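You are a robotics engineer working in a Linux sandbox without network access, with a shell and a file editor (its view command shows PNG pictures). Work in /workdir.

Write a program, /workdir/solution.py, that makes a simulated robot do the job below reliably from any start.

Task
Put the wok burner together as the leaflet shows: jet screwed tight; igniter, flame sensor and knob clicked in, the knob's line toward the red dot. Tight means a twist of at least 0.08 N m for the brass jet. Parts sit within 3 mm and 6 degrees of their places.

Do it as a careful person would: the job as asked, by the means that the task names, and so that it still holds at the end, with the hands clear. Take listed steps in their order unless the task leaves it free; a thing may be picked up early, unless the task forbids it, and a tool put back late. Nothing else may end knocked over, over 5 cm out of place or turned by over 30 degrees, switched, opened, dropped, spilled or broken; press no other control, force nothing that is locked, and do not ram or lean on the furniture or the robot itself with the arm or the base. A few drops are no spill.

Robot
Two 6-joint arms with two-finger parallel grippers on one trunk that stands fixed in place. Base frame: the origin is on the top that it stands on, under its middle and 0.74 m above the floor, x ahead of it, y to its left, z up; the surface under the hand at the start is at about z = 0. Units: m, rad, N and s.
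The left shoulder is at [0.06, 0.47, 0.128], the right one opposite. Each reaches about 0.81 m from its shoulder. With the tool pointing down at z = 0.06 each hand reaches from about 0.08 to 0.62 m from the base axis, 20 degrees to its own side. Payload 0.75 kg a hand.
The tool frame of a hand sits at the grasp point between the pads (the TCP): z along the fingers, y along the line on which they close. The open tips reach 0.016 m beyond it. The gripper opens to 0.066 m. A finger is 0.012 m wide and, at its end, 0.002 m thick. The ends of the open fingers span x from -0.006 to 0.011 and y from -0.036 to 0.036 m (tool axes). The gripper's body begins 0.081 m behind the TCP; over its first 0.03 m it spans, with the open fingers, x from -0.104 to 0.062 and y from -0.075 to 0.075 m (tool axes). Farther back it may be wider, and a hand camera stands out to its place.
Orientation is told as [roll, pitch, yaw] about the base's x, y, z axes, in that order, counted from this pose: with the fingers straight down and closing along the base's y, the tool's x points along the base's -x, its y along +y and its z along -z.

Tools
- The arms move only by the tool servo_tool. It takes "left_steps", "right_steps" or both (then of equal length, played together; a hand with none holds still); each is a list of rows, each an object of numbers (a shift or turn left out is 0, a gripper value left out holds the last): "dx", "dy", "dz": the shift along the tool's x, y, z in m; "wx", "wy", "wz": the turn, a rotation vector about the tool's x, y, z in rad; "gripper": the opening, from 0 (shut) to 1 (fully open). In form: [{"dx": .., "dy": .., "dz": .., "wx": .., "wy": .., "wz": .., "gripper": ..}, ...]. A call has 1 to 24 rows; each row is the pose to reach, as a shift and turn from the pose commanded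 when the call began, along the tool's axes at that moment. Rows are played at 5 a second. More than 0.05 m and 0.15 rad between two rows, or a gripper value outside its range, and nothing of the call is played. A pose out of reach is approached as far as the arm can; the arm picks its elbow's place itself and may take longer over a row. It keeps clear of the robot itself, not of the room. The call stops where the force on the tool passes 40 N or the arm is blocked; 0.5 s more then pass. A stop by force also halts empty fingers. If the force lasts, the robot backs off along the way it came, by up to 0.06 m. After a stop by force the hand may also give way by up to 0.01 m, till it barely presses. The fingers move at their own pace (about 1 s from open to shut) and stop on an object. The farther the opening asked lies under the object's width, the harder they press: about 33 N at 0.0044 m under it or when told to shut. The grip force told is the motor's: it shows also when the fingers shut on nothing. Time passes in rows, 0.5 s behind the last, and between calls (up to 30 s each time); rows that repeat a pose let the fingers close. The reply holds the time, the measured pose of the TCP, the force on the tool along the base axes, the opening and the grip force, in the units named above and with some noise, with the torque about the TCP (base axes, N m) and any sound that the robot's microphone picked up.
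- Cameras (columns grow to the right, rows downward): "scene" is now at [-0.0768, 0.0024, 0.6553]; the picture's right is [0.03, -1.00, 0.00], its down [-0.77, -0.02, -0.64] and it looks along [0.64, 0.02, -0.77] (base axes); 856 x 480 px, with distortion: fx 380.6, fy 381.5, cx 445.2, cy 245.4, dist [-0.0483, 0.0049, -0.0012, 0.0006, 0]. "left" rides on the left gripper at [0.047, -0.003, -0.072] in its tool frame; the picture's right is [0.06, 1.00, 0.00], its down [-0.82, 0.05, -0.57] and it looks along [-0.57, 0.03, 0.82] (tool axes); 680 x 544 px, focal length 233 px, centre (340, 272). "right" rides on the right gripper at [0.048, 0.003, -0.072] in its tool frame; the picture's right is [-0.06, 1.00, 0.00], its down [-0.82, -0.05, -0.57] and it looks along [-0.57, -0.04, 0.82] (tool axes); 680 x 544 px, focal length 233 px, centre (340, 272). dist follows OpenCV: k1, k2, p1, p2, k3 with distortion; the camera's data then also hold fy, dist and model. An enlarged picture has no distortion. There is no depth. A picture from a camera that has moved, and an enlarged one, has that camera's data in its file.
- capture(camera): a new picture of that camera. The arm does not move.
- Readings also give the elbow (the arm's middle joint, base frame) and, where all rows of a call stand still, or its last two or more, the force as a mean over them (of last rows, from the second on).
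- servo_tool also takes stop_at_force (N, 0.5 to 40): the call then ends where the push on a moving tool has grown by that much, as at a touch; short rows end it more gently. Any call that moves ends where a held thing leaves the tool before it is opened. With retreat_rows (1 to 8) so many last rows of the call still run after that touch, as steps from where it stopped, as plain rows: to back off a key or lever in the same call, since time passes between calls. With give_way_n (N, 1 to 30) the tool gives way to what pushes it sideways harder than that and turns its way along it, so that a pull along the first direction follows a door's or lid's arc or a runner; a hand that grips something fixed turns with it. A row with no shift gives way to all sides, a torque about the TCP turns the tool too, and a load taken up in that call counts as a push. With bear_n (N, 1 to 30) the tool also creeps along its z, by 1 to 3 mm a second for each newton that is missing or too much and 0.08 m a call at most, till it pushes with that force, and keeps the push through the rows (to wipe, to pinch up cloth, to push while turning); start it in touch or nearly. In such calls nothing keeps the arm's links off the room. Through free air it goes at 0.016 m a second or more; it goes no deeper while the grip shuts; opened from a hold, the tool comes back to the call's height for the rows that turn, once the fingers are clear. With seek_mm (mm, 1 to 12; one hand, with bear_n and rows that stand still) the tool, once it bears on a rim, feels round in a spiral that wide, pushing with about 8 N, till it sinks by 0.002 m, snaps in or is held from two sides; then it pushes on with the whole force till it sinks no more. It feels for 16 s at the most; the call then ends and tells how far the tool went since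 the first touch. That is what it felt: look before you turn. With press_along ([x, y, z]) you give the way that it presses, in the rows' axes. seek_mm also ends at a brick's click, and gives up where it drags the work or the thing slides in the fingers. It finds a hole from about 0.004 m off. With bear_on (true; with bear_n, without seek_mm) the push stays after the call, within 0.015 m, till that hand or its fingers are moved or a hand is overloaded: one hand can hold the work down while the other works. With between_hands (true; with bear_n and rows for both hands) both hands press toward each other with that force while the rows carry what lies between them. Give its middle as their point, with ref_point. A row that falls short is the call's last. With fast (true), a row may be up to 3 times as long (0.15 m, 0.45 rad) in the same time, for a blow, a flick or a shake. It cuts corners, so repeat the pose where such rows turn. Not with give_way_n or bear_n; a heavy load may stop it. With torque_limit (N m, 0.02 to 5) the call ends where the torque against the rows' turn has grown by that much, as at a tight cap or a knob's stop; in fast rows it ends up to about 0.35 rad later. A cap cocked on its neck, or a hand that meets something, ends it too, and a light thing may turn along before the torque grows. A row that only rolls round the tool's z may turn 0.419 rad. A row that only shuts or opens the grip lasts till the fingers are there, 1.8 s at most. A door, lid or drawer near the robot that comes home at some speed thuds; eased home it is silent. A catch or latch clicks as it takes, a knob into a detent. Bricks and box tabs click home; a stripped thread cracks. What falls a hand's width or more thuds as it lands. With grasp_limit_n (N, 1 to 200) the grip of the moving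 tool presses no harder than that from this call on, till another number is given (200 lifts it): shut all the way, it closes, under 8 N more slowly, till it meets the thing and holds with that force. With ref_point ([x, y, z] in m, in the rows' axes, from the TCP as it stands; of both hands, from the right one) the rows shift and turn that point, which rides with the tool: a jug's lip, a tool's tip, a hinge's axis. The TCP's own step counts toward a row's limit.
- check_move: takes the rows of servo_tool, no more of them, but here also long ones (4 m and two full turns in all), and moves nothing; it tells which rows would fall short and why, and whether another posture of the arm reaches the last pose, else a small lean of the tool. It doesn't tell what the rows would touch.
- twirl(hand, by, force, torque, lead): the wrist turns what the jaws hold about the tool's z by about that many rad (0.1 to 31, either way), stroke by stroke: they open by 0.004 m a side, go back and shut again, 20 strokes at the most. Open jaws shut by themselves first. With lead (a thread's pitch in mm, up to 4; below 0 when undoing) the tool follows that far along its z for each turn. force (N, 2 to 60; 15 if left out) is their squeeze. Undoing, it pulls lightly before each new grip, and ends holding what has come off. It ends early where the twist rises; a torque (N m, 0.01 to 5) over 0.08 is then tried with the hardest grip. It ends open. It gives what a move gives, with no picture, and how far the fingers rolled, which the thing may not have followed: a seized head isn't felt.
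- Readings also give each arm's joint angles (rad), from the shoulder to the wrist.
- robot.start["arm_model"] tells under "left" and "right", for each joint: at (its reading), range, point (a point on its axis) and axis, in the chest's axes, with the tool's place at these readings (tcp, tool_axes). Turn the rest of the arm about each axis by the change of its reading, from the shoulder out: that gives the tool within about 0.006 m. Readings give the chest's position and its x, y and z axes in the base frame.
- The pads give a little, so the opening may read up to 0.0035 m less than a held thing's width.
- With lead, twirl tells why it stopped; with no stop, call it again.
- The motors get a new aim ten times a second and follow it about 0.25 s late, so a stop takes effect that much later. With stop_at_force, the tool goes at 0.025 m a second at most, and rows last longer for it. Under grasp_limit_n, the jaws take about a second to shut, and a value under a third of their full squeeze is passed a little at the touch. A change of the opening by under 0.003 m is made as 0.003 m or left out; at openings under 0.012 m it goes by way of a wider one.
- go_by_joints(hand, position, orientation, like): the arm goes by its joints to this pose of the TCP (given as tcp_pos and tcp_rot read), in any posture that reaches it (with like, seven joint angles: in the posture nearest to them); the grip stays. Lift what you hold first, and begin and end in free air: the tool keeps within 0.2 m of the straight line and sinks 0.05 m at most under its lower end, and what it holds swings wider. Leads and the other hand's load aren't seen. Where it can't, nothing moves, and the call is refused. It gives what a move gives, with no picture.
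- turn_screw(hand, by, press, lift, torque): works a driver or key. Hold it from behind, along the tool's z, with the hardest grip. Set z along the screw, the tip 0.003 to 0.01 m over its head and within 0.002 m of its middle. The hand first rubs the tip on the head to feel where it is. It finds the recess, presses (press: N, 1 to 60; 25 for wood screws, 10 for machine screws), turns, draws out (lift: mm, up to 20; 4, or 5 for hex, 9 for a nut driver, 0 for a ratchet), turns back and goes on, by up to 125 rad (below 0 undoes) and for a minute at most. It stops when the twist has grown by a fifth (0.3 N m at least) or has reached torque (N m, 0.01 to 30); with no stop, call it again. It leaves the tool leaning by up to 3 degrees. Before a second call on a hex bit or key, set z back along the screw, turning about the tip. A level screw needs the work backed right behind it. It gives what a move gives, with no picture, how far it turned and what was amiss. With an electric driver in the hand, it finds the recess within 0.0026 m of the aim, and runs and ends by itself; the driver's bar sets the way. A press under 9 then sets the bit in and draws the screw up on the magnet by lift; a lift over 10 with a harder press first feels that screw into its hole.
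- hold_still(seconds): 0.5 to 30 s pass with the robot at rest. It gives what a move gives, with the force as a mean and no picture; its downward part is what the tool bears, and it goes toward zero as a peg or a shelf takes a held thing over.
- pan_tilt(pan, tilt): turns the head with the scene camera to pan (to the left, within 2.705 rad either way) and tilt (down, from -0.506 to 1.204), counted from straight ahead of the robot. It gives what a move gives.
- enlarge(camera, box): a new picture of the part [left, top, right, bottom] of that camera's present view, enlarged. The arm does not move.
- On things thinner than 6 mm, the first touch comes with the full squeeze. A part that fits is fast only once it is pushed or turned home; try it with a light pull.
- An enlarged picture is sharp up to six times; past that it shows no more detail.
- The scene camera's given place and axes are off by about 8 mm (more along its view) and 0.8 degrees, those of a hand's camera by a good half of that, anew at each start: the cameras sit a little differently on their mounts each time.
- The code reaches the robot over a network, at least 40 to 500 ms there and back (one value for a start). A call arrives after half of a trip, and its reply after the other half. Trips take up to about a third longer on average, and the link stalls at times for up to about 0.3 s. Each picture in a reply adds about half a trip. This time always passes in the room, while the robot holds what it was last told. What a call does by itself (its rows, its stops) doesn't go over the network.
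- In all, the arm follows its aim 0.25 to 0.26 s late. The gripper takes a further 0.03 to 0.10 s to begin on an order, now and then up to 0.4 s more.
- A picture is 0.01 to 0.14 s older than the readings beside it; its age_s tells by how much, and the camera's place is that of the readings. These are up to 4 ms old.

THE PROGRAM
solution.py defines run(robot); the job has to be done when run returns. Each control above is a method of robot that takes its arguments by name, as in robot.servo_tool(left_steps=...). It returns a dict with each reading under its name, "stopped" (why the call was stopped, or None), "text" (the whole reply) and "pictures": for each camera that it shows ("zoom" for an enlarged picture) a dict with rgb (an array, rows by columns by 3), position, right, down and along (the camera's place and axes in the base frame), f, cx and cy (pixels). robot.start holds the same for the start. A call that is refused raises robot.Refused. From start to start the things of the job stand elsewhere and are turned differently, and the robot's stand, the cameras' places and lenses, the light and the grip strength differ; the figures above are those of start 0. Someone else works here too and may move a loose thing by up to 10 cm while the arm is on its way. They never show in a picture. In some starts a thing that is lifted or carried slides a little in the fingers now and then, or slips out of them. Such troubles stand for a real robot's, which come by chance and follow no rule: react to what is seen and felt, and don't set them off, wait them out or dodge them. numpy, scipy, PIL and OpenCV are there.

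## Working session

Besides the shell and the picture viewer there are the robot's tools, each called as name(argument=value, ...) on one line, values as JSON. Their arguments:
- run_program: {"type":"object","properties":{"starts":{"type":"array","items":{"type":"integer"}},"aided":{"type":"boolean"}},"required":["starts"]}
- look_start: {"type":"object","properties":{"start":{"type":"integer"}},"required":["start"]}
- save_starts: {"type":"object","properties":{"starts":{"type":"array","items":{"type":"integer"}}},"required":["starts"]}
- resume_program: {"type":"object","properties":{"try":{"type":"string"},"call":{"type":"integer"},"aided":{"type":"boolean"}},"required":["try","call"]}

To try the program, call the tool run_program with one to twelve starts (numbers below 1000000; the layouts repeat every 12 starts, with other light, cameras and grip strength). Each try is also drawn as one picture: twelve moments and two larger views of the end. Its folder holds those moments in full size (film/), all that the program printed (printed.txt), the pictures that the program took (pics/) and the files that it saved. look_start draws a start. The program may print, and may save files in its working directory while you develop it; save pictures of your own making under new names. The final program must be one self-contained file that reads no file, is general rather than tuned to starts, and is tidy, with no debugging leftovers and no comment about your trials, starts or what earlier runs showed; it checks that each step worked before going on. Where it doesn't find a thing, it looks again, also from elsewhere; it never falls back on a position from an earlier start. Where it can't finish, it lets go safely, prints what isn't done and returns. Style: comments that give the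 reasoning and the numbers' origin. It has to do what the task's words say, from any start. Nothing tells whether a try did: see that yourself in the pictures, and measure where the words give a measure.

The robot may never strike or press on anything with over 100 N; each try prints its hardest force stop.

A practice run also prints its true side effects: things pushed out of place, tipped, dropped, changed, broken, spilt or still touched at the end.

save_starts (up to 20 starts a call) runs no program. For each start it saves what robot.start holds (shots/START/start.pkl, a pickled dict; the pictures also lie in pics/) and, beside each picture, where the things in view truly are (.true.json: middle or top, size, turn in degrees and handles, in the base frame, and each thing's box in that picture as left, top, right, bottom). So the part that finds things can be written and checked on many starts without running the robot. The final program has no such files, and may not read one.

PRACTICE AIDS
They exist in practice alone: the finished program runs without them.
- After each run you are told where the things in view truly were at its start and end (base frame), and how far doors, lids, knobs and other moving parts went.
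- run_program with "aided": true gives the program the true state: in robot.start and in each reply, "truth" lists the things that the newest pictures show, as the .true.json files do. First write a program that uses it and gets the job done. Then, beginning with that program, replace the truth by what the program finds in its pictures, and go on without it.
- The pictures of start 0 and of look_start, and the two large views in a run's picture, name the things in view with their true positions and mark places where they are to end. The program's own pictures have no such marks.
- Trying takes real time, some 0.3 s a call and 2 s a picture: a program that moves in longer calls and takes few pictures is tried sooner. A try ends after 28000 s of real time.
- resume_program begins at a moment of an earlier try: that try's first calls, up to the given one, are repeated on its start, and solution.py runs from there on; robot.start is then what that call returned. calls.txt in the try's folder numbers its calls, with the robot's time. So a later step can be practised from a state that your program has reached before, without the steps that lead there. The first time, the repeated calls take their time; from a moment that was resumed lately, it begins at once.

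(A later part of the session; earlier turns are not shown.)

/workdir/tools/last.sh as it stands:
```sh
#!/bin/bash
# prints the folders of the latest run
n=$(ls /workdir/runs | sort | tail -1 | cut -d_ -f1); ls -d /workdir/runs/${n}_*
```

run_program(starts=[182,183,184,185,186,191], aided=true)

```text
start 182: the program ran to its end; ended at 3103 s after 2467 calls; force stops 0; side effects: none; picture: runs/032_start182/film.png
truly, at the start (base frame, m): grey mixing tube middle [0.27, 0.202, 0.016], turned 159.0 degrees; grey burner head middle [0.428, 0.202, 0.015], turned -89.0 degrees; large brass flame ring middle [0.491, 0.367, 0.01], turned -153.0 degrees; black cover ring middle [0.268, 0.354, 0.009], turned -52.0 degrees; small brass crown middle [0.332, -0.215, 0.012], turned -89.0 degrees; black centre disc middle [0.35, -0.289, 0.01], turned -51.0 degrees; black pan support arm middle [0.461, -0.202, 0.042], turned 1.0 degrees; black pan support arm middle [0.463, -0.262, 0.042], turned 1.0 degrees; black pan support arm middle [0.464, -0.322, 0.042], turned 1.0 degrees; black pan support arm middle [0.465, -0.382, 0.042], turned 1.0 degrees; green bezel middle [0.34, -0.39, 0.014], turned -89.0 degrees; brass jet middle [0.157, -0.237, 0.0], turned 17.0 degrees; white igniter middle [0.172, -0.235, -0.003], turned 0.0 degrees; copper flame sensor middle [0.177, -0.447, -0.003], turned 48.0 degrees; black control knob middle [0.208, -0.376, 0.014], turned 116.0 degrees; steel burner base middle [0.362, -0.014, 0.035], turned -89.0 degrees
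truly, at the end (base frame, m): grey mixing tube middle [0.374, -0.014, 0.061], turned -134.0 degrees; grey burner head middle [0.374, -0.014, 0.079], turned 31.0 degrees; large brass flame ring middle [0.375, -0.014, 0.087], turned -139.0 degrees; black cover ring middle [0.375, -0.014, 0.093], turned 108.0 degrees; small brass crown middle [0.375, -0.014, 0.089], turned -164.0 degrees; black centre disc middle [0.374, -0.014, 0.099], turned -119.0 degrees; black pan support arm middle [0.451, -0.204, 0.017], turned 1.0 degrees; black pan support arm middle [0.43, -0.241, 0.015], turned 1.0 degrees; black pan support arm middle [0.431, 0.046, 0.087], turned 46.0 degrees; black pan support arm middle [0.314, 0.043, 0.087], turned 136.0 degrees; green bezel middle [0.26, -0.017, 0.051], turned -41.0 degrees; white igniter middle [0.373, 0.055, 0.071], turned -156.0 degrees; copper flame sensor middle [0.177, -0.447, -0.003], turned 48.0 degrees; black control knob middle [0.259, -0.016, 0.065], turned -87.0 degrees
g again
no hand can bring the flame sensor to its place; trying again
no hand can bring the flame sensor to its place; trying again
no hand can bring the flame sensor to its place; trying again
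no hand can bring the flame sensor to its place; trying again
no hand can bring the flame sensor to its place; trying again
no hand can bring the flame sensor to its place; trying again
no hand can bring the flame sensor to its place; trying again
no hand can bring the flame sensor to its place; trying again
no hand can bring the flame sensor to its place; trying again
DROPPED mixing tube; trying again
DROPPED burner head; trying again
the burner head has slipped out of the left hand; trying again
DROPPED flame ring; trying again
DROPPED cover ring; trying again
DROPPED crown; trying again
DROPPED centre disc; trying again
DROPPED pan support; trying again
DROPPED pan support; trying again
the pan support is not where it was seen; trying again
no hand can bring the pan support to its place; trying again
no hand can bring the pan support to its place; trying again
no hand can bring the pan support to its place; trying again
no hand can bring the pan support to its place; trying again
no hand can bring the pan support to its place; trying again
no hand can bring the pan support to its place; trying again
no hand can bring the pan support to its place; trying again
no hand can bring the pan support to its place; trying again
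no hand can bring the pan support to its place; trying again
no hand can bring the pan support to its place; trying again
DROPPED pan support; trying again
the pan support is not where it was seen; trying again
DROPPED pan support; trying again
the pan support is not where it was seen; trying again
the pan support is not where it was seen; looking on
the pan support is not where it was seen; trying again
the pan support is not where it was seen; looking on
the pan support is not where it was seen; trying again
the pan support is not where it was seen; trying again
the pan support is not where it was seen; trying again
the pan support is not where it was seen; trying again
the pan support is not where it was seen; trying again
the pan support is not where it was seen; looking on
the pan support is not where it was seen; trying again
the pan support is not where it was seen; trying again
the pan support is not where it was seen; trying again
the pan support is not where it was seen; trying again
DROPPED bezel; trying again
DROPPED knob; trying again

start 183: the program ran to its end; ended at 3635 s after 3052 calls; force stops 0; side effects: none; picture: runs/032_start183/film.png
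truly, at the start (base frame, m): grey mixing tube middle [0.125, 0.181, 0.004], turned -59.0 degrees; grey burner head middle [0.389, 0.187, 0.015], turned -161.0 degrees; large brass flame ring middle [0.373, 0.344, 0.01], turned -2.0 degrees; black cover ring middle [0.171, 0.301, 0.009], turned 17.0 degrees; small brass crown middle [0.52, -0.441, 0.012], turned 125.0 degrees; black centre disc middle [0.374, -0.334, 0.01], turned -151.0 degrees; black pan support arm middle [0.457, -0.207, 0.042], turned 5.0 degrees; black pan support arm middle [0.462, -0.267, 0.042], turned 5.0 degrees; black pan support arm middle [0.467, -0.327, 0.042], turned 5.0 degrees; black pan support arm middle [0.472, -0.387, 0.042], turned 5.0 degrees; green bezel middle [0.348, -0.403, 0.014], turned -85.0 degrees; brass jet middle [0.161, -0.27, 0.0], turned -174.0 degrees; white igniter middle [0.2, -0.22, 0.009], turned -46.0 degrees; copper flame sensor middle [0.304, -0.418, 0.01], turned -177.0 degrees; black control knob middle [0.273, -0.328, 0.014], turned -160.0 degrees; steel burner base middle [0.345, -0.026, 0.035], turned -85.0 degrees
truly, at the end (base frame, m): grey mixing tube middle [0.358, -0.025, 0.061], turned 81.0 degrees; grey burner head middle [0.359, -0.025, 0.079], turned -104.0 degrees; large brass flame ring middle [0.359, -0.025, 0.087], turned 119.0 degrees; black cover ring middle [0.36, -0.025, 0.093], turned 173.0 degrees; small brass crown middle [0.359, -0.025, 0.089], turned 18.0 degrees; black centre disc middle [0.359, -0.025, 0.098], turned -133.0 degrees; black pan support arm middle [0.306, -0.052, 0.053], turned -125.0 degrees; black pan support arm middle [0.318, -0.072, 0.087], turned 139.0 degrees; black pan support arm middle [0.411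, 0.039, 0.087], turned 50.0 degrees; black pan support arm middle [0.294, 0.028, 0.087], turned 140.0 degrees; green bezel middle [0.243, -0.035, 0.051], turned -175.0 degrees; white igniter middle [0.352, 0.044, 0.071], turned -16.0 degrees; copper flame sensor middle [0.364, -0.094, 0.071], turned -38.0 degrees; black control knob middle [0.274, -0.328, 0.014], turned -160.0 degrees
 arm refused: it found no way there; nothing moved; trying again
the right arm refused: it found no way there; nothing moved; trying again
the pan support has slipped out of the right hand; trying again
DROPPED pan support; trying again
DROPPED pan support; trying again
DROPPED pan support; trying again
the pan support is not to be seen at the right hand; looking on
DROPPED pan support; trying again
the pan support does not go in; trying again
DROPPED pan support; trying again
the pan support is not to be seen at the right hand; looking on
DROPPED bezel; trying again
the bezel does not go in; trying again
DROPPED bezel; trying again
the bezel does not go in; trying again
the bezel has shifted too far in the fingers; trying again
the bezel has shifted too far in the fingers; trying again
the left hand does not reach [ 0.26 -0.03  0.07]; trying again
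the left hand does not reach [ 0.26 -0.03  0.09]; trying again
the left hand does not reach [ 0.26 -0.03  0.09]; trying again
the left hand does not reach [ 0.25 -0.06  0.07]; trying again
the bezel does not go in; trying again
the bezel has shifted too far in the fingers; trying again
the bezel has shifted too far in the fingers; trying again
the bezel has shifted too far in the fingers; trying again
the left hand does not reach [ 0.26 -0.03  0.07]; trying again
the left hand does not reach [ 0.26 -0.03  0.09]; trying again
the left hand does not reach [ 0.26 -0.03  0.09]; trying again
the bezel has shifted too far in the fingers; trying again
the bezel has slipped out of the right hand; trying again
the left hand does not reach [ 0.26 -0.03  0.07]; trying again
the left hand does not reach [ 0.26 -0.03  0.09]; trying again
the left hand does not reach [ 0.26 -0.03  0.09]; trying again
the bezel does not go in; trying again
the left hand does not reach [ 0.26 -0.03  0.07]; trying again
the left hand does not reach [ 0.26 -0.03  0.09]; trying again
the left hand does not reach [ 0.26 -0.03  0.09]; trying again
the bezel has shifted too far in the fingers; trying again
the bezel has shifted too far in the fingers; trying again
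the bezel has shifted too far in the fingers; trying again
the bezel has shifted too far in the fingers; trying again
the bezel has shifted too far in the fingers; trying again
the bezel does not go in; trying again
the bezel has shifted too far in the fingers; trying again
the bezel has shifted too far in the fingers; trying again
the bezel has shifted too far in the fingers; trying again

start 184: the program ran to its end; ended at 4454 s after 2924 calls; force stops 0; side effects: none; picture: runs/032_start184/film.png
truly, at the start (base frame, m): grey mixing tube middle [0.252, 0.313, 0.023], turned 97.0 degrees; grey burner head middle [0.473, 0.225, 0.022], turned -97.0 degrees; large brass flame ring middle [0.59, 0.39, 0.015], turned 46.0 degrees; black cover ring middle [0.355, 0.432, 0.016], turned -103.0 degrees; small brass crown middle [0.3, -0.42, 0.014], turned 40.0 degrees; black centre disc middle [0.309, -0.259, 0.017], turned -97.0 degrees; black pan support arm middle [0.449, -0.18, 0.049], turned -7.0 degrees; black pan support arm middle [0.442, -0.24, 0.049], turned -7.0 degrees; black pan support arm middle [0.435, -0.3, 0.049], turned -7.0 degrees; black pan support arm middle [0.427, -0.359, 0.049], turned -7.0 degrees; green bezel middle [0.303, -0.349, 0.021], turned -97.0 degrees; brass jet middle [0.264, -0.214, 0.019], turned -154.0 degrees; white igniter middle [0.208, -0.139, 0.016], turned -3.0 degrees; copper flame sensor middle [0.186, -0.249, 0.016], turned 55.0 degrees; black control knob middle [0.139, -0.349, 0.009], turned 35.0 degrees; steel burner base middle [0.377, 0.02, 0.042], turned -97.0 degrees
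truly, at the end (base frame, m): grey mixing tube middle [0.39, 0.019, 0.068], turned 149.0 degrees; grey burner head middle [0.39, 0.019, 0.086], turned 23.0 degrees; large brass flame ring middle [0.389, 0.019, 0.094], turned -8.0 degrees; black cover ring middle [0.389, 0.019, 0.1], turned 111.0 degrees; small brass crown middle [0.39, 0.02, 0.096], turned 1.0 degrees; black centre disc middle [0.39, 0.019, 0.105], turned -86.0 degrees; black pan support arm middle [0.421, -0.15, 0.022], turned 35.0 degrees; black pan support arm middle [0.407, -0.194, 0.015], turned 2.0 degrees; black pan support arm middle [0.454, 0.07, 0.094], turned 38.0 degrees; black pan support arm middle [0.338, 0.084, 0.094], turned 128.0 degrees; green bezel middle [0.275, 0.032, 0.058], turned 123.0 degrees; white igniter middle [0.397, 0.088, 0.078], turned -101.0 degrees; copper flame sensor middle [0.381, -0.049, 0.078], turned -27.0 degrees; black control knob middle [0.275, 0.033, 0.072], turned -97.0 degrees
the jet is not where it was seen; trying again
DROPPED jet; trying again
DROPPED igniter; trying again
DROPPED flame sensor; trying again
DROPPED mixing tube; trying again
DROPPED burner head; trying again
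DROPPED flame ring; trying again
DROPPED cover ring; trying again
DROPPED crown; trying again
DROPPED centre disc; trying again
DROPPED pan support; trying again
DROPPED pan support; trying again
DROPPED pan support; trying again
the pan support has slipped out of the left hand; trying again
the pan support has slipped out of the left hand; trying again
DROPPED pan support; trying again
the pan support is not where it was seen; looking on
the pan support is not where it was seen; trying again
the right fingers do not get around the pan support; trying again
DROPPED pan support; trying again
the pan support is not where it was seen; looking on
the pan support is not where it was seen; trying again
the pan support is not where it was seen; trying again
the pan support is not where it was seen; trying again
the pan support is not where it was seen; trying again
the pan support is not where it was seen; trying again
the pan support is not where it was seen; trying again
the pan support is not where it was seen; trying again
the pan support is not where it was seen; trying again
the pan support is not where it was seen; trying again
DROPPED bezel; trying again
DROPPED knob; trying again
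the right hand does not reach [0.28 0.03 0.08]; trying again
DROPPED knob; trying again

start 185: the program ran to its end; ended at 3351 s after 2620 calls; force stops 0; side effects: none; picture: runs/032_start185/film.png
truly, at the start (base frame, m): grey mixing tube middle [0.237, 0.244, 0.024], turned 160.0 degrees; grey burner head middle [0.507, 0.25, 0.022], turned -84.0 degrees; large brass flame ring middle [0.456, 0.452, 0.017], turned -3.0 degrees; black cover ring middle [0.244, 0.378, 0.017], turned -12.0 degrees; small brass crown middle [0.336, -0.152, 0.02], turned -92.0 degrees; black centre disc middle [0.346, -0.259, 0.017], turned 132.0 degrees; black pan support arm middle [0.466, -0.148, 0.05], turned -2.0 degrees; black pan support arm middle [0.463, -0.208, 0.05], turned -2.0 degrees; black pan support arm middle [0.461, -0.268, 0.05], turned -2.0 degrees; black pan support arm middle [0.458, -0.328, 0.05], turned -2.0 degrees; green bezel middle [0.333, -0.327, 0.021], turned -92.0 degrees; brass jet middle [0.188, -0.072, 0.007], turned 153.0 degrees; white igniter middle [0.166, -0.148, 0.005], turned 30.0 degrees; copper flame sensor middle [0.184, -0.387, 0.005], turned -14.0 degrees; black control knob middle [0.144, -0.329, 0.01], turned 5.0 degrees; steel burner base middle [0.378, 0.046, 0.043], turned -92.0 degrees
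truly, at the end (base frame, m): grey mixing tube middle [0.391, 0.045, 0.069], turned -107.0 degrees; grey burner head middle [0.392, 0.045, 0.086], turned 146.0 degrees; large brass flame ring middle [0.391, 0.045, 0.094], turned 14.0 degrees; black cover ring middle [0.391, 0.045, 0.101], turned 73.0 degrees; small brass crown middle [0.392, 0.045, 0.097], turned 178.0 degrees; black centre disc middle [0.392, 0.045, 0.106], turned 72.0 degrees; black pan support arm middle [0.432, -0.18, 0.022], turned 9.0 degrees; black pan support arm middle [0.464, -0.204, 0.05], turned -2.0 degrees; black pan support arm middle [0.459, -0.233, 0.045], turned -2.0 degrees; black pan support arm middle [0.452, 0.102, 0.095], turned 43.0 degrees; green bezel middle [0.276, 0.051, 0.058], turned -155.0 degrees; white igniter middle [0.394, 0.115, 0.078], turned -86.0 degrees; copper flame sensor middle [0.388, -0.023, 0.078], turned -61.0 degrees; black control knob middle [0.276, 0.05, 0.072], turned -91.0 degrees
DROPPED jet; trying again
DROPPED igniter; trying again
DROPPED flame sensor; trying again
DROPPED flame sensor; trying again
DROPPED mixing tube; trying again
the mixing tube has slipped out of the left hand; trying again
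DROPPED burner head; trying again
DROPPED flame ring; trying again
DROPPED cover ring; trying again
the cover ring has slipped out of the left hand; trying again
DROPPED crown; trying again
DROPPED centre disc; trying again
DROPPED pan support; trying again
the pan support is not to be seen at the right hand; trying again
DROPPED pan support; trying again
the fingers shut to 0 mm on the pan support; trying again
the fingers shut to 0 mm on the pan support; trying again
the pan support is not to be seen at the right hand; looking on
the pan support is not where it was seen; trying again
the pan support lies differently from close by; trying again
the pan support has slipped out of the right hand; trying again
DROPPED pan support; trying again
the pan support is not where it was seen; looking on
the pan support is not where it was seen; looking on
the pan support is not where it was seen; looking on
the pan support is not where it was seen; looking on
the right fingers do not get around the pan support; trying again
the right fingers do not get around the pan support; trying again
the right fingers do not get around the pan support; trying again
the right fingers do not get around the pan support; trying again
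the right fingers do not get around the pan support; trying again
the right fingers do not get around the pan support; trying again
the right fingers do not get around the pan support; trying again
the right fingers do not get around the pan support; trying again
the right fingers do not get around the pan support; trying again
the right hand meets something on its way to the pan support; trying again
the right fingers do not get around the pan support; trying again
the pan support is not where it was seen; trying again
DROPPED pan support; trying again
the pan support is not where it was seen; looking on
the pan support is not where it was seen; looking on
DROPPED bezel; trying again
DROPPED knob; trying again

start 186: the program ran to its end; ended at 3676 s after 2265 calls; force stops 0; side effects: none; picture: runs/032_start186/film.png
truly, at the start (base frame, m): grey mixing tube middle [0.143, 0.23, 0.004], turned 108.0 degrees; grey burner head middle [0.343, 0.323, 0.015], turned -1.0 degrees; large brass flame ring middle [0.508, 0.477, 0.01], turned -125.0 degrees; black cover ring middle [0.306, 0.531, 0.008], turned -164.0 degrees; small brass crown middle [0.328, -0.102, 0.012], turned -89.0 degrees; black centre disc middle [0.379, -0.17, 0.01], turned 30.0 degrees; black pan support arm middle [0.457, -0.09, 0.042], turned 1.0 degrees; black pan support arm middle [0.458, -0.15, 0.042], turned 1.0 degrees; black pan support arm middle [0.459, -0.21, 0.042], turned 1.0 degrees; black pan support arm middle [0.46, -0.27, 0.042], turned 1.0 degrees; green bezel middle [0.335, -0.277, 0.014], turned -89.0 degrees; brass jet middle [0.178, 0.012, 0.0], turned -158.0 degrees; white igniter middle [0.276, -0.177, 0.009], turned -70.0 degrees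; copper flame sensor middle [0.18, -0.233, -0.003], turned 129.0 degrees; black control knob middle [0.156, -0.321, 0.002], turned -116.0 degrees; steel burner base middle [0.359, 0.098, 0.035], turned -89.0 degrees
truly, at the end (base frame, m): grey mixing tube middle [0.372, 0.099, 0.061], turned 64.0 degrees; grey burner head middle [0.372, 0.099, 0.079], turned -89.0 degrees; large brass flame ring middle [0.372, 0.099, 0.087], turned 164.0 degrees; black cover ring middle [0.372, 0.099, 0.093], turned 139.0 degrees; small brass crown middle [0.372, 0.099, 0.089], turned -133.0 degrees; black centre disc middle [0.372, 0.099, 0.098], turned 161.0 degrees; black pan support arm middle [0.447, -0.09, 0.016], turned 1.0 degrees; black pan support arm middle [0.4, -0.147, 0.008], turned 53.0 degrees; black pan support arm middle [0.429, -0.215, 0.022], turned 0.0 degrees; black pan support arm middle [0.415, -0.267, 0.015], turned 0.0 degrees; green bezel middle [0.256, 0.097, 0.051], turned -33.0 degrees; white igniter middle [0.37, 0.168, 0.071], turned -6.0 degrees; copper flame sensor middle [0.372, 0.03, 0.071], turned -28.0 degrees; black control knob middle [0.256, 0.097, 0.065], turned -88.0 degrees
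DROPPED jet; trying again
the igniter is not where it was seen; looking on
DROPPED igniter; trying again
DROPPED flame sensor; trying again
DROPPED mixing tube; trying again
DROPPED burner head; trying again
DROPPED flame ring; trying again
DROPPED cover ring; trying again
DROPPED crown; trying again
DROPPED centre disc; trying again
DROPPED pan support; trying again
the pan support is not where it was seen; trying again
the pan support is not where it was seen; looking on
DROPPED pan support; trying again
the pan support is not where it was seen; trying again
the pan support is not where it was seen; trying again
the pan support is not where it was seen; looking on
the pan support is not where it was seen; looking on
the pan support is not where it was seen; looking on
the pan support is not where it was seen; looking on
DROPPED pan support; trying again
the pan support is not where it was seen; looking on
the pan support is not where it was seen; looking on
the pan support is not where it was seen; looking on
DROPPED pan support; trying again
the pan support is not where it was seen; looking on
DROPPED bezel; trying again
DROPPED knob; trying again

start 191: the program ran to its end; ended at 3656 s after 2040 calls; force stops 0; side effects: none; picture: runs/032_start191/film.png
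truly, at the start (base frame, m): grey mixing tube middle [0.268, 0.142, 0.025], turned -45.0 degrees; grey burner head middle [0.389, 0.184, 0.023], turned -165.0 degrees; large brass flame ring middle [0.417, 0.336, 0.018], turned 180.0 degrees; black cover ring middle [0.265, 0.359, 0.018], turned 96.0 degrees; small brass crown middle [0.326, -0.237, 0.021], turned -86.0 degrees; black centre disc middle [0.561, -0.435, 0.009], turned 59.0 degrees; black pan support arm middle [0.455, -0.218, 0.051], turned 4.0 degrees; black pan support arm middle [0.459, -0.278, 0.051], turned 4.0 degrees; black pan support arm middle [0.463, -0.338, 0.051], turned 4.0 degrees; black pan support arm middle [0.467, -0.398, 0.051], turned 4.0 degrees; green bezel middle [0.343, -0.411, 0.022], turned -86.0 degrees; brass jet middle [0.205, -0.309, 0.02], turned 73.0 degrees; white igniter middle [0.212, -0.233, 0.018], turned -43.0 degrees; copper flame sensor middle [0.154, -0.372, 0.006], turned -178.0 degrees; black control knob middle [0.231, -0.47, 0.023], turned -76.0 degrees; steel burner base middle [0.346, -0.035, 0.044], turned -86.0 degrees
truly, at the end (base frame, m): grey mixing tube middle [0.359, -0.035, 0.07], turned 50.0 degrees; grey burner head middle [0.358, -0.035, 0.087], turned -85.0 degrees; large brass flame ring middle [0.358, -0.035, 0.095], turned -130.0 degrees; black cover ring middle [0.359, -0.035, 0.102], turned -176.0 degrees; small brass crown middle [0.358, -0.035, 0.098], turned -169.0 degrees; black centre disc middle [0.358, -0.035, 0.107], turned 102.0 degrees; black pan support arm middle [0.417, -0.198, 0.023], turned 3.0 degrees; black pan support arm middle [0.495, -0.334, 0.032], turned -35.0 degrees; black pan support arm middle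 [0.433, -0.315, 0.023], turned 2.0 degrees; black pan support arm middle [0.296, 0.02, 0.096], turned 139.0 degrees; green bezel middle [0.244, -0.042, 0.059], turned -178.0 degrees; white igniter middle [0.354, 0.034, 0.079], turned -110.0 degrees; copper flame sensor middle [0.363, -0.103, 0.079], turned 85.0 degrees; black control knob middle [0.244, -0.042, 0.073], turned -86.0 degrees
DROPPED jet; trying again
DROPPED igniter; trying again
DROPPED flame sensor; trying again
DROPPED mixing tube; trying again
DROPPED burner head; trying again
DROPPED flame ring; trying again
the flame ring is not where it was seen; trying again
DROPPED cover ring; trying again
DROPPED crown; trying again
DROPPED centre disc; trying again
DROPPED pan support; trying again
DROPPED pan support; trying again
the pan support is not where it was seen; trying again
DROPPED pan support; trying again
the pan support is not where it was seen; looking on
DROPPED pan support; trying again
the pan support is not where it was seen; trying again
DROPPED bezel; trying again
DROPPED knob; trying again
```

```bash
cd /workdir && ls && wc -l src/* && ls runs | tail -30 && cat tools/sol_drop.py && cat tools/l.sh tools/sum.sh
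```

```text
bak
pics
runs
shots
solution.py
src
start0
tools
     7 src/_head.txt
   306 src/a_geom.py
   237 src/b_vision.py
   179 src/c_shapes.py
   439 src/d_arm.py
   328 src/e_find.py
   242 src/f_plan.py
   238 src/g_see.py
   345 src/h_work.py
    12 src/z_run.py
  2333 total
028_start159
028_start160
028_start161
028_start162
028_start163
028_start164
028_start165
028_start166
028_start167
029_start168
029_start169
030_start170
030_start171
030_start172
030_start173
030_start174
030_start175
030_start176
030_start177
030_start178
030_start179
030_start180
030_start181
031_start179
032_start182
032_start183
032_start184
032_start185
032_start186
032_start191
exec(open('/workdir/tools/dev.py').read()); exec(open('/workdir/tools/hooks.py').read())
ONLY=None
def run(robot):
    job=devjob(robot); D.maxtrouble=999; rng=np.random.default_rng(int(abs(D.robot.start['pictures']['scene']['rgb'].astype(int).sum())))
    put=Job.put; dropped=collections.Counter(); D.limit=4000
    def dropping(self,part,leg):
        n=dropped[part]; dropped[part]+=1
        if n==0 or (n==2 and self.bench.on_burner(part.centre)):
            arm=leg.arm; d=heading(rng.uniform(0,7))*rng.uniform(0,14*MM)+unit((leg.goal.T-part.T)[:3,3]*[1,1,0])*rng.choice([0,rng.uniform(0,30*MM)])+rng.uniform(0,10*MM)*Z
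            for k in (1,.6,.3,0):
                H=shifted(arm.pose,k*d)
                if distances([self.bench.tops,*self.bench.obstacles(part)],np.vstack([carry(H,hand_cloud(round(arm.gap/MM)+8)),carry(H@inverse(arm.grip.G),part.skin)])).min()>5*MM and arm.reaches([H]): break
            arm.move(H); arm.part_with(); g=arm.gap
            arm.follow([arm.q,arm.near(shifted(arm.pose,heading(rng.uniform(0,7))*3*MM))],min(g+8*MM,OPEN),0)
            raise Trouble('DROPPED '+part.name)
        return put(self,part,leg)
    Job.put=dropping
    job.prepare(); P=job.bench.parts; needs={3:[0],4:[3],5:[4],6:[5],7:[4],8:[7],14:[13]}
    for k,p in enumerate(P):
        if ONLY and not any(w in p.name for w in ONLY) or any(P[j].seat is None for j in needs.get(k,[]) if j): continue
        try: job.install(p)
        except Lost as e: say('END',e); job.recover()
        except Stop: break
    job.retire()
#!/bin/bash
# l.sh RUN from to : compact log
awk -v a=${2:-0} -v b=${3:-99999} '$1>=a && $1<=b' /workdir/runs/$1/out.txt | grep -v "seen_at\|find_hand\|track_burner\|side_views\| put  \|take " | sed 's/([0-9.]*s)//; s/  */ /g; s/\[ /[/g; s/ \]/]/g; s/pan support/PS/; s/<run_path>.//; s/\( [01]\.[0-9]*\/[0-9]*\)*\( [01]\.[0-9]*\/[0-9]*\)/\2/' | cut -c1-${W:-170}
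#!/bin/bash
for d in ${@:-$(/workdir/tools/last.sh)}; do echo "$(basename $d): done $(grep -c DONE $d/out.txt), calls/t $(tail -1 $d/out.txt | cut -c1-10) $(grep '====' $d/out.txt | tail -1 | sed 's/.*======== //' | cut -c1-36)"; grep -h "RECOVER\| put .*!!\|survey [a-z]" $d/out.txt | sed 's/<run_path>.//; s/ [01]\.[0-9]*\/[0-9]*//g; s/; the commanded pose.*//' | cut -c1-${W:-170}; done
```

```bash
cd /workdir && cat src/h_work.py
```

```text
# ----------------------------------------------------------------------------- the job

STROKE = 2.6        # the wrist turns this far to both sides of its middle, rad
TIGHT = 0.08        # N m, from the task


class Job:
    def __init__(self, robot):
        self.robot, self.arms = robot, [Arm(robot, name) for name in ("left", "right")]
        self.eyes, self.bench, self.planner = Eyes(robot, self.arms), None, None

    # -- getting about

    @staticmethod
    def parking(arm):
        """High before its own shoulder, an arm is clear of the work and of the head's view,
        and its camera faces the middle of the table."""
        return pose(arm.chain.shoulder + (0.23, -arm.side * 0.07, 0.21),
                    tool_axes(-arm.side * 75 * DEG, 36 * DEG))

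    def park(self, arm):
        if not arm.parked:
            # It has to get away, however tight the way. Open fingers free the camera's view.
            arm.follow(self.planner.route(arm, self.parking(arm), arm.gap, -99), OPEN, -3)
            arm.parked = True

    def travel(self, arm, T, gap=None):
        """One arm works at a time, so they cannot meet."""
        for other in self.arms:
            if other is not arm:
                self.park(other)
        arm.parked = False
        arm.follow(self.planner.route(arm, T, gap or arm.gap), gap)

    def prepare(self):
        for arm in self.arms:
            arm.jump(arm.solve(self.parking(arm)))
            arm.parked = True
        self.look_around()
        self.planner = Planner(self.bench, self.arms, self.eyes.head[:3, 3])
        for arm in self.arms:
            self.calibrate(arm)

    def calibrate(self, arm):
        """Looks at the burner from postures that differ in every joint, the first ones high
        enough for an arm that is some 30 mm from where it reads."""
        found = 0
        for k, (spot, yaw, lean) in enumerate((
                ((-0.03, 0.06, 0.13), -45, 23), ((-0.04, 0.24, 0.13), -75, 54),
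                ((-0.2, 0.14, 0.08), -20, 25), ((-0.09, 0.08, 0.07), 20, 0),
                ((-0.09, 0.08, 0.07), -80, 0))):
            H = pose(self.bench.burner[:3, 3] + np.multiply(spot, (1, arm.side, 1)),
                     tool_axes(arm.side * yaw * DEG, lean * DEG))
            self.travel(arm, H)
            arm.step(arm.q + (-1) ** k * 2 * RUN_UP * [1, 1, -1, 1, 1, 1])      # shows the friction
            view = arm.view()
            if k == 0:
                self.eyes.find_fingers(arm, [view, arm.lens.frame])
                view.T = arm.pose @ arm.eye
            found += self.eyes.find_hand(arm, [view])
        if found < 3:
            raise Trouble(f"the {arm.name} camera does not show the burner")

    def look_around(self, patches=6):
        """Someone may have moved things since the last look."""
        for arm in self.arms:
            self.park(arm)
        views = self.eyes.overview()
        self.bench = self.eyes.bench
        self.eyes.survey([part for part in self.bench.parts if part.seat is None], views,
                         self.eyes.head_view, patches)

    def peer_at(self, points, part):
        arm, H = self.planner.lookout(points, part)
        self.travel(arm, H, OPEN)
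        return arm

    def seek(self, part):
        """Looks with the head, then with the hands behind what hides things from it. A guess
        gets a close look from a safe height before a hand goes near it."""
        table = [(x, side * y, BOARD) for x, y in ((150, 330), (0, 60), (-170, 250), (0, 480))
                 for side in (-1, 1)]
        if part.T is not None and not part.sure:
            part.T = shifted(part.T, -self.bench.drop(part, part.T) * Z)
        for tried, spot in enumerate([None] * 4 + table + [None] * 2):
            try:
                if spot is None:
                    self.look_around(6 + 3 * tried)
                else:
                    middle = carry(self.bench.burner, np.array(spot) * MM + 0.08 * Z)
                    arm = self.peer_at(around(middle, MM), part)
                    self.eyes.survey([part], [arm.view()], arm.view)
                if part.T is not None and not part.sure:
                    arm = self.peer_at(carry(part.T, sample(part.skin, 30)), part)
                    self.eyes.inspect(arm, part, 4 * MM)
                    if self.bench.on_burner(part.centre):
                        self.eyes.measure(arm, part, MM, 2 * DEG)
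                if part.T is not None:
                    return
            except Trouble as trouble:
                print(f"{trouble}; looking on")
                self.eyes.refute(part)
                self.recover()
        raise Lost(f"the {part.name} is nowhere to be seen")

    # -- handling a part

    def take(self, part, seat, shunned):
        """Picks the part up, and tells where it is to go next."""
        for arm in self.arms:
            # How near its foot the robot lets a hand go depends on the present opening.
            if arm.foot.distance(part.centre[None], 0.1)[0] < 0.1:
                arm.jaws(grips(part)[0].width + max(ROOMS))
        for _ in range(3):
            leg = self.planner.leg(part, seat, shunned)
            arm, G, part.T = leg.arm, leg.grip.G, leg.start
            shunned.append(part.T @ G)
            self.travel(arm, part.T @ G @ pose(-BACK * Z), leg.grip.gaps[0])
            self.eyes.inspect(arm, part, 3.5 * MM)
            shift, angle = misfit(part, part.T, leg.start)
            if shift < 8 * MM and angle < 8 * DEG:
                break
            shunned.pop()
        else:
            raise Trouble(f"the {part.name} seems to lie differently at each look")
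        arm.move(part.T @ G @ pose(-18 * MM * Z))
        if arm.touches:
            raise Trouble(f"the {arm.name} hand meets something on its way to the {part.name}")
        before = part.T
        self.eyes.inspect(arm, part, 1.2 * MM)
        shift, angle = misfit(part, part.T, before)
        if shift > 6 * MM or angle > 12 * DEG:
            raise Trouble(f"the {part.name} lies differently from close by")
        H = part.T @ G
        arm.move(H)
        within = np.array([1, 1, 0]) * (0.6 * MM + (arm.gap - leg.grip.width) / 8) + 1.2 * MM * Z
        if length((arm.pose - H)[:3, 3] / within) > 1 and not arm.touches:
            arm.approach(H, -12 * MM * H[:3, 2], within, 2)
        if length((arm.pose - H)[:3, 3]) > 4.5 * MM:
            raise Trouble(f"the {arm.name} fingers do not get around the {part.name}")
        arm.jaws(0)
        if not -5 * MM < arm.gap - leg.grip.width < 2.5 * MM:
            raise Trouble(f"the fingers shut to {arm.gap / MM:.0f} mm on the {part.name}")
        # Shutting centres the part between the fingers; the other ways it stays as it lay.
        G = inverse(part.T) @ arm.pose
        G[:3, 3] -= G[:3, 1] * (G[:3, 1] @ (G - leg.grip.G)[:3, 3])
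        arm.part, arm.grip = part, leg.grip._replace(G=G)
        return leg

    def bring(self, part, seat, shunned):
        """Carries the part one leg of its way. If it won't go there, it is put back."""
        leg = self.take(part, seat, shunned)
        origin = self.bench.place_of(part)
        leg.arm.feel(shifted(leg.arm.pose, (self.bench.rim(part, part.T) + ABOVE) * Z), 8 * MM)
        for _ in range(3):
            try:
                self.put(part, leg)
                shunned.pop()
                return
            except Trouble as trouble:
                if leg.arm.part is None:
                    raise
                print(f"{trouble}; trying again")
        self.put(part, leg._replace(goal=origin, grip=leg.grip._replace(gaps=leg.grip.gaps[::-1])))

    @staticmethod
    def hand_over(leg, height):
        """The hand's pose that has the part, as it sits in the fingers now, above its goal."""
        arm, goal = leg.arm, leg.goal.T
        if not arm.part.folds:
            R = (goal @ leg.grip.G @ inverse(arm.grip.G))[:3, :3]
            goal = pose(goal[:3, 3], turn_onto(R[:, 2], goal[:3, 2]) @ R)
        return shifted(goal @ arm.grip.G, height * Z)

    def put(self, part, leg):
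        arm = leg.arm
        rim = self.bench.rim(part, leg.goal.T)
        self.travel(arm, self.hand_over(leg, rim + ABOVE))
        self.eyes.measure(arm, part, 1.5 * MM, 3 * DEG)
        hand = carry(self.hand_over(leg, part.fall), hand_cloud(round(arm.gap / MM)))
        if distances([self.bench.tops, *self.bench.obstacles(part)], hand).min() < -3 * MM:
            raise Trouble(f"the {part.name} has shifted too far in the fingers")
        arm.clicked = False
        if rim:
            self.insert(part, leg)
        else:
            arm.move(self.hand_over(leg, 4 * MM))
            arm.feel(self.hand_over(leg, -0.5 * MM))
        self.let_go(arm, leg.grip.gaps[1])
        part.fast = arm.clicked and part.fastening == "click"
        self.eyes.measure(arm, part, MM, 2 * DEG)

    @staticmethod
    def is_in(part, seat, slack):
        """Whether the part is in its seat, or at most slack above it. The bounds are two
        thirds of the task's 3 mm and 6 degrees; the rest is for the cameras' error."""
        proud = np.clip((part.T - seat.T)[2, 3], 0, slack)
        shift, angle = misfit(part, part.T, shifted(seat.T, proud * Z))
        return shift < 2 * MM and angle < 4 * DEG

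    def check(self, arm, part, seat):
        self.eyes.measure(arm, part, MM, 2 * DEG)
        if not self.is_in(part, seat, 0):
            raise Trouble(f"the {part.name} does not sit right")

    def insert(self, part, leg):
        """Lines the part up just over its seat and lowers it. The lead-ins forgive about
        1 mm; after a miss, the aim goes round the seen place in steps of that size."""
        arm = leg.arm
        for attempt in range(5):
            aside = heading(2.4 * attempt) * max(attempt - 1, 0) ** 0.5 * 0.8 * MM
            for _ in range(3):
                arm.approach(shifted(self.hand_over(leg, part.depth + 3 * MM), aside), 5 * MM * Z,
                             (0.5 * MM, 0.5 * MM, 2 * MM))
                self.eyes.measure(arm, part, 0.7 * MM, 1.5 * DEG)
                if length((part.T - leg.goal.T)[:2, 3] - aside[:2]) < 0.8 * MM and (
                        misfit(part, part.T, leg.goal.T)[1] < 2 * DEG):
                    break
            arm.feel(shifted(self.hand_over(leg, -3 * MM), aside), 3 * MM)
            proud = (arm.pose @ inverse(arm.grip.G) - leg.goal.T)[2, 3]
            if proud < max(part.slack, 1.5 * MM):
                return
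            arm.feel(self.hand_over(leg, part.depth + 7 * MM), 4 * MM)
            self.eyes.measure(arm, part, MM, 3 * DEG)
        raise Trouble(f"the {part.name} does not go in")

    def let_go(self, arm, gap):
        arm.part_with()
        arm.jaws(gap)
        self.back_off(arm, -BACK * arm.pose[:3, 2])

    @staticmethod
    def back_off(arm, way):
        for share in (1, 0.6, 0.3):
            goal = shifted(arm.pose, share * way)
            if arm.reaches([goal]):
                arm.move(goal)
                return

    # -- fastening

    def stand_over(self, part, seat, height, gap):
        """Brings the nearer arm over a part, the fingertips at that height over the seat and
        the fingers as nearly straight down as its reach allows. Gives the arm, and the pose
        with the tips at the seat."""
        def hand(lean):
            return pose(seat.T[:3, 3], tool_axes(bearing(seat.T[:3, 3] - arm.chain.shoulder), lean))

        arm = min(self.arms, key=lambda arm: length(seat.T[:3, 3] - arm.chain.shoulder))
        lean = next((lean for lean in np.arange(30) * DEG
                     if arm.reaches([shifted(hand(lean), (height + 8 * MM) * Z)])), 0)
        self.travel(arm, shifted(hand(lean), height * Z), gap)
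        self.eyes.measure(arm, part, MM, 2 * DEG)
        return arm, hand(lean)

    def screw(self, part, seat):
        """Turns the jet in with the wrist alone. A full grip slips on it at 0.12 to 0.25 N m,
        which is over the twist that is asked for and spares the thread."""
        arm, H = self.stand_over(part, seat, 28 * MM, 30 * MM)
        H = H @ pose(-carry(inverse(arm.pose), arm.roll_axis()))
        arm.approach(shifted(H, 6 * MM * Z), 5 * MM * Z, (0.6 * MM, 0.6 * MM, MM))
        start = arm.rolled(arm.q, -STROKE)
        for _ in range(10):
            arm.step(start)
            arm.jaws(0, 30)
            # The reading scatters by 0.03 N m. A stop soon after a fresh grip is no chance.
            tight = arm.roll(STROKE, TIGHT + 0.03) and abs(arm.q - start)[5] < 1.2
            arm.jaws(30 * MM)
            if tight:
                break
        arm.step(arm.rolled(start, 0))
        self.back_off(arm, 30 * MM * Z)
        self.check(arm, part, seat)
        if not tight or (part.T - seat.T)[2, 3] > 0.8 * MM:
            raise Trouble(f"the {part.name} is not tight")

    def press(self, part, seat):
        """Presses with the fingertips, as the part would slide in a grip. They stand on the
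        knob's top, or on a pin's shoulder to both sides of its electrode."""
        top = part.coat[:, 2].max()
        arm, H = self.stand_over(part, seat, top + 25 * MM, 5.5 * MM)
        arm.approach(shifted(H, (top + 16 * MM) * Z), 5 * MM * Z, (0.6 * MM, 0.6 * MM, 2 * MM))
        arm.clicked, hard = False, False
        arm.feel(shifted(H, (top + MM) * Z))
        try:
            for force in range(6, 40, 4):
                if not arm.clicked:
                    arm.push(-force * Z)
        except Stopped:
            hard = force > 20       # at the robot's limit of 40 N, friction included
        arm.push(0 * Z)
        self.back_off(arm, 30 * MM * Z)
        self.check(arm, part, seat)
        # Without a click it has to be down already: a loose pin stands 1.2 mm proud.
        if not (arm.clicked or (hard and (part.T - seat.T)[2, 3] < 0.6 * MM)):
            raise Trouble(f"the {part.name} does not click")

    def recover(self):
        """Frees the hands. What is still held is lowered onto whatever lies under it."""
        for arm in self.arms:
            if arm.part:
                drop = self.bench.drop(arm.part, arm.pose @ inverse(arm.grip.G))
                with contextlib.suppress(Trouble):
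                    arm.feel(shifted(arm.pose, -drop * Z), 5 * MM)
            with contextlib.suppress(Trouble):
                if arm.part:
                    self.let_go(arm, arm.grip.gaps[1])
                elif not arm.parked:
                    arm.jaws(arm.gap + 5 * MM)
                    self.back_off(arm, -20 * MM * arm.pose[:3, 2])

    def install(self, part):
        seat, shunned = self.bench.free(part, part.seats)[0], []
        for attempt in range(12):
            try:
                if attempt == 0 or not part.sure:
                    self.seek(part)
                if not self.is_in(part, seat, part.slack):
                    self.bring(part, seat, shunned)
                    continue
                if part.fastening and not part.fast:
                    {"thread": self.screw, "click": self.press}[part.fastening](part, seat)
                part.seat, part.fast = seat, True
                return
            except Trouble as trouble:
                print(f"{trouble}; trying again")
                self.recover()
                part.sure = part.sure and self.is_in(part, seat, part.slack)
        raise Lost(f"the {part.name} could not be fitted")

    def work(self):
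        self.prepare()
        for part in self.bench.parts:
            self.install(part)
        self.retire()

    def retire(self):
        """Leaves the hands empty and clear of the work."""
        if self.planner:
            self.recover()
            for arm in self.arms:
                with contextlib.suppress(Trouble):
                    self.park(arm)
```

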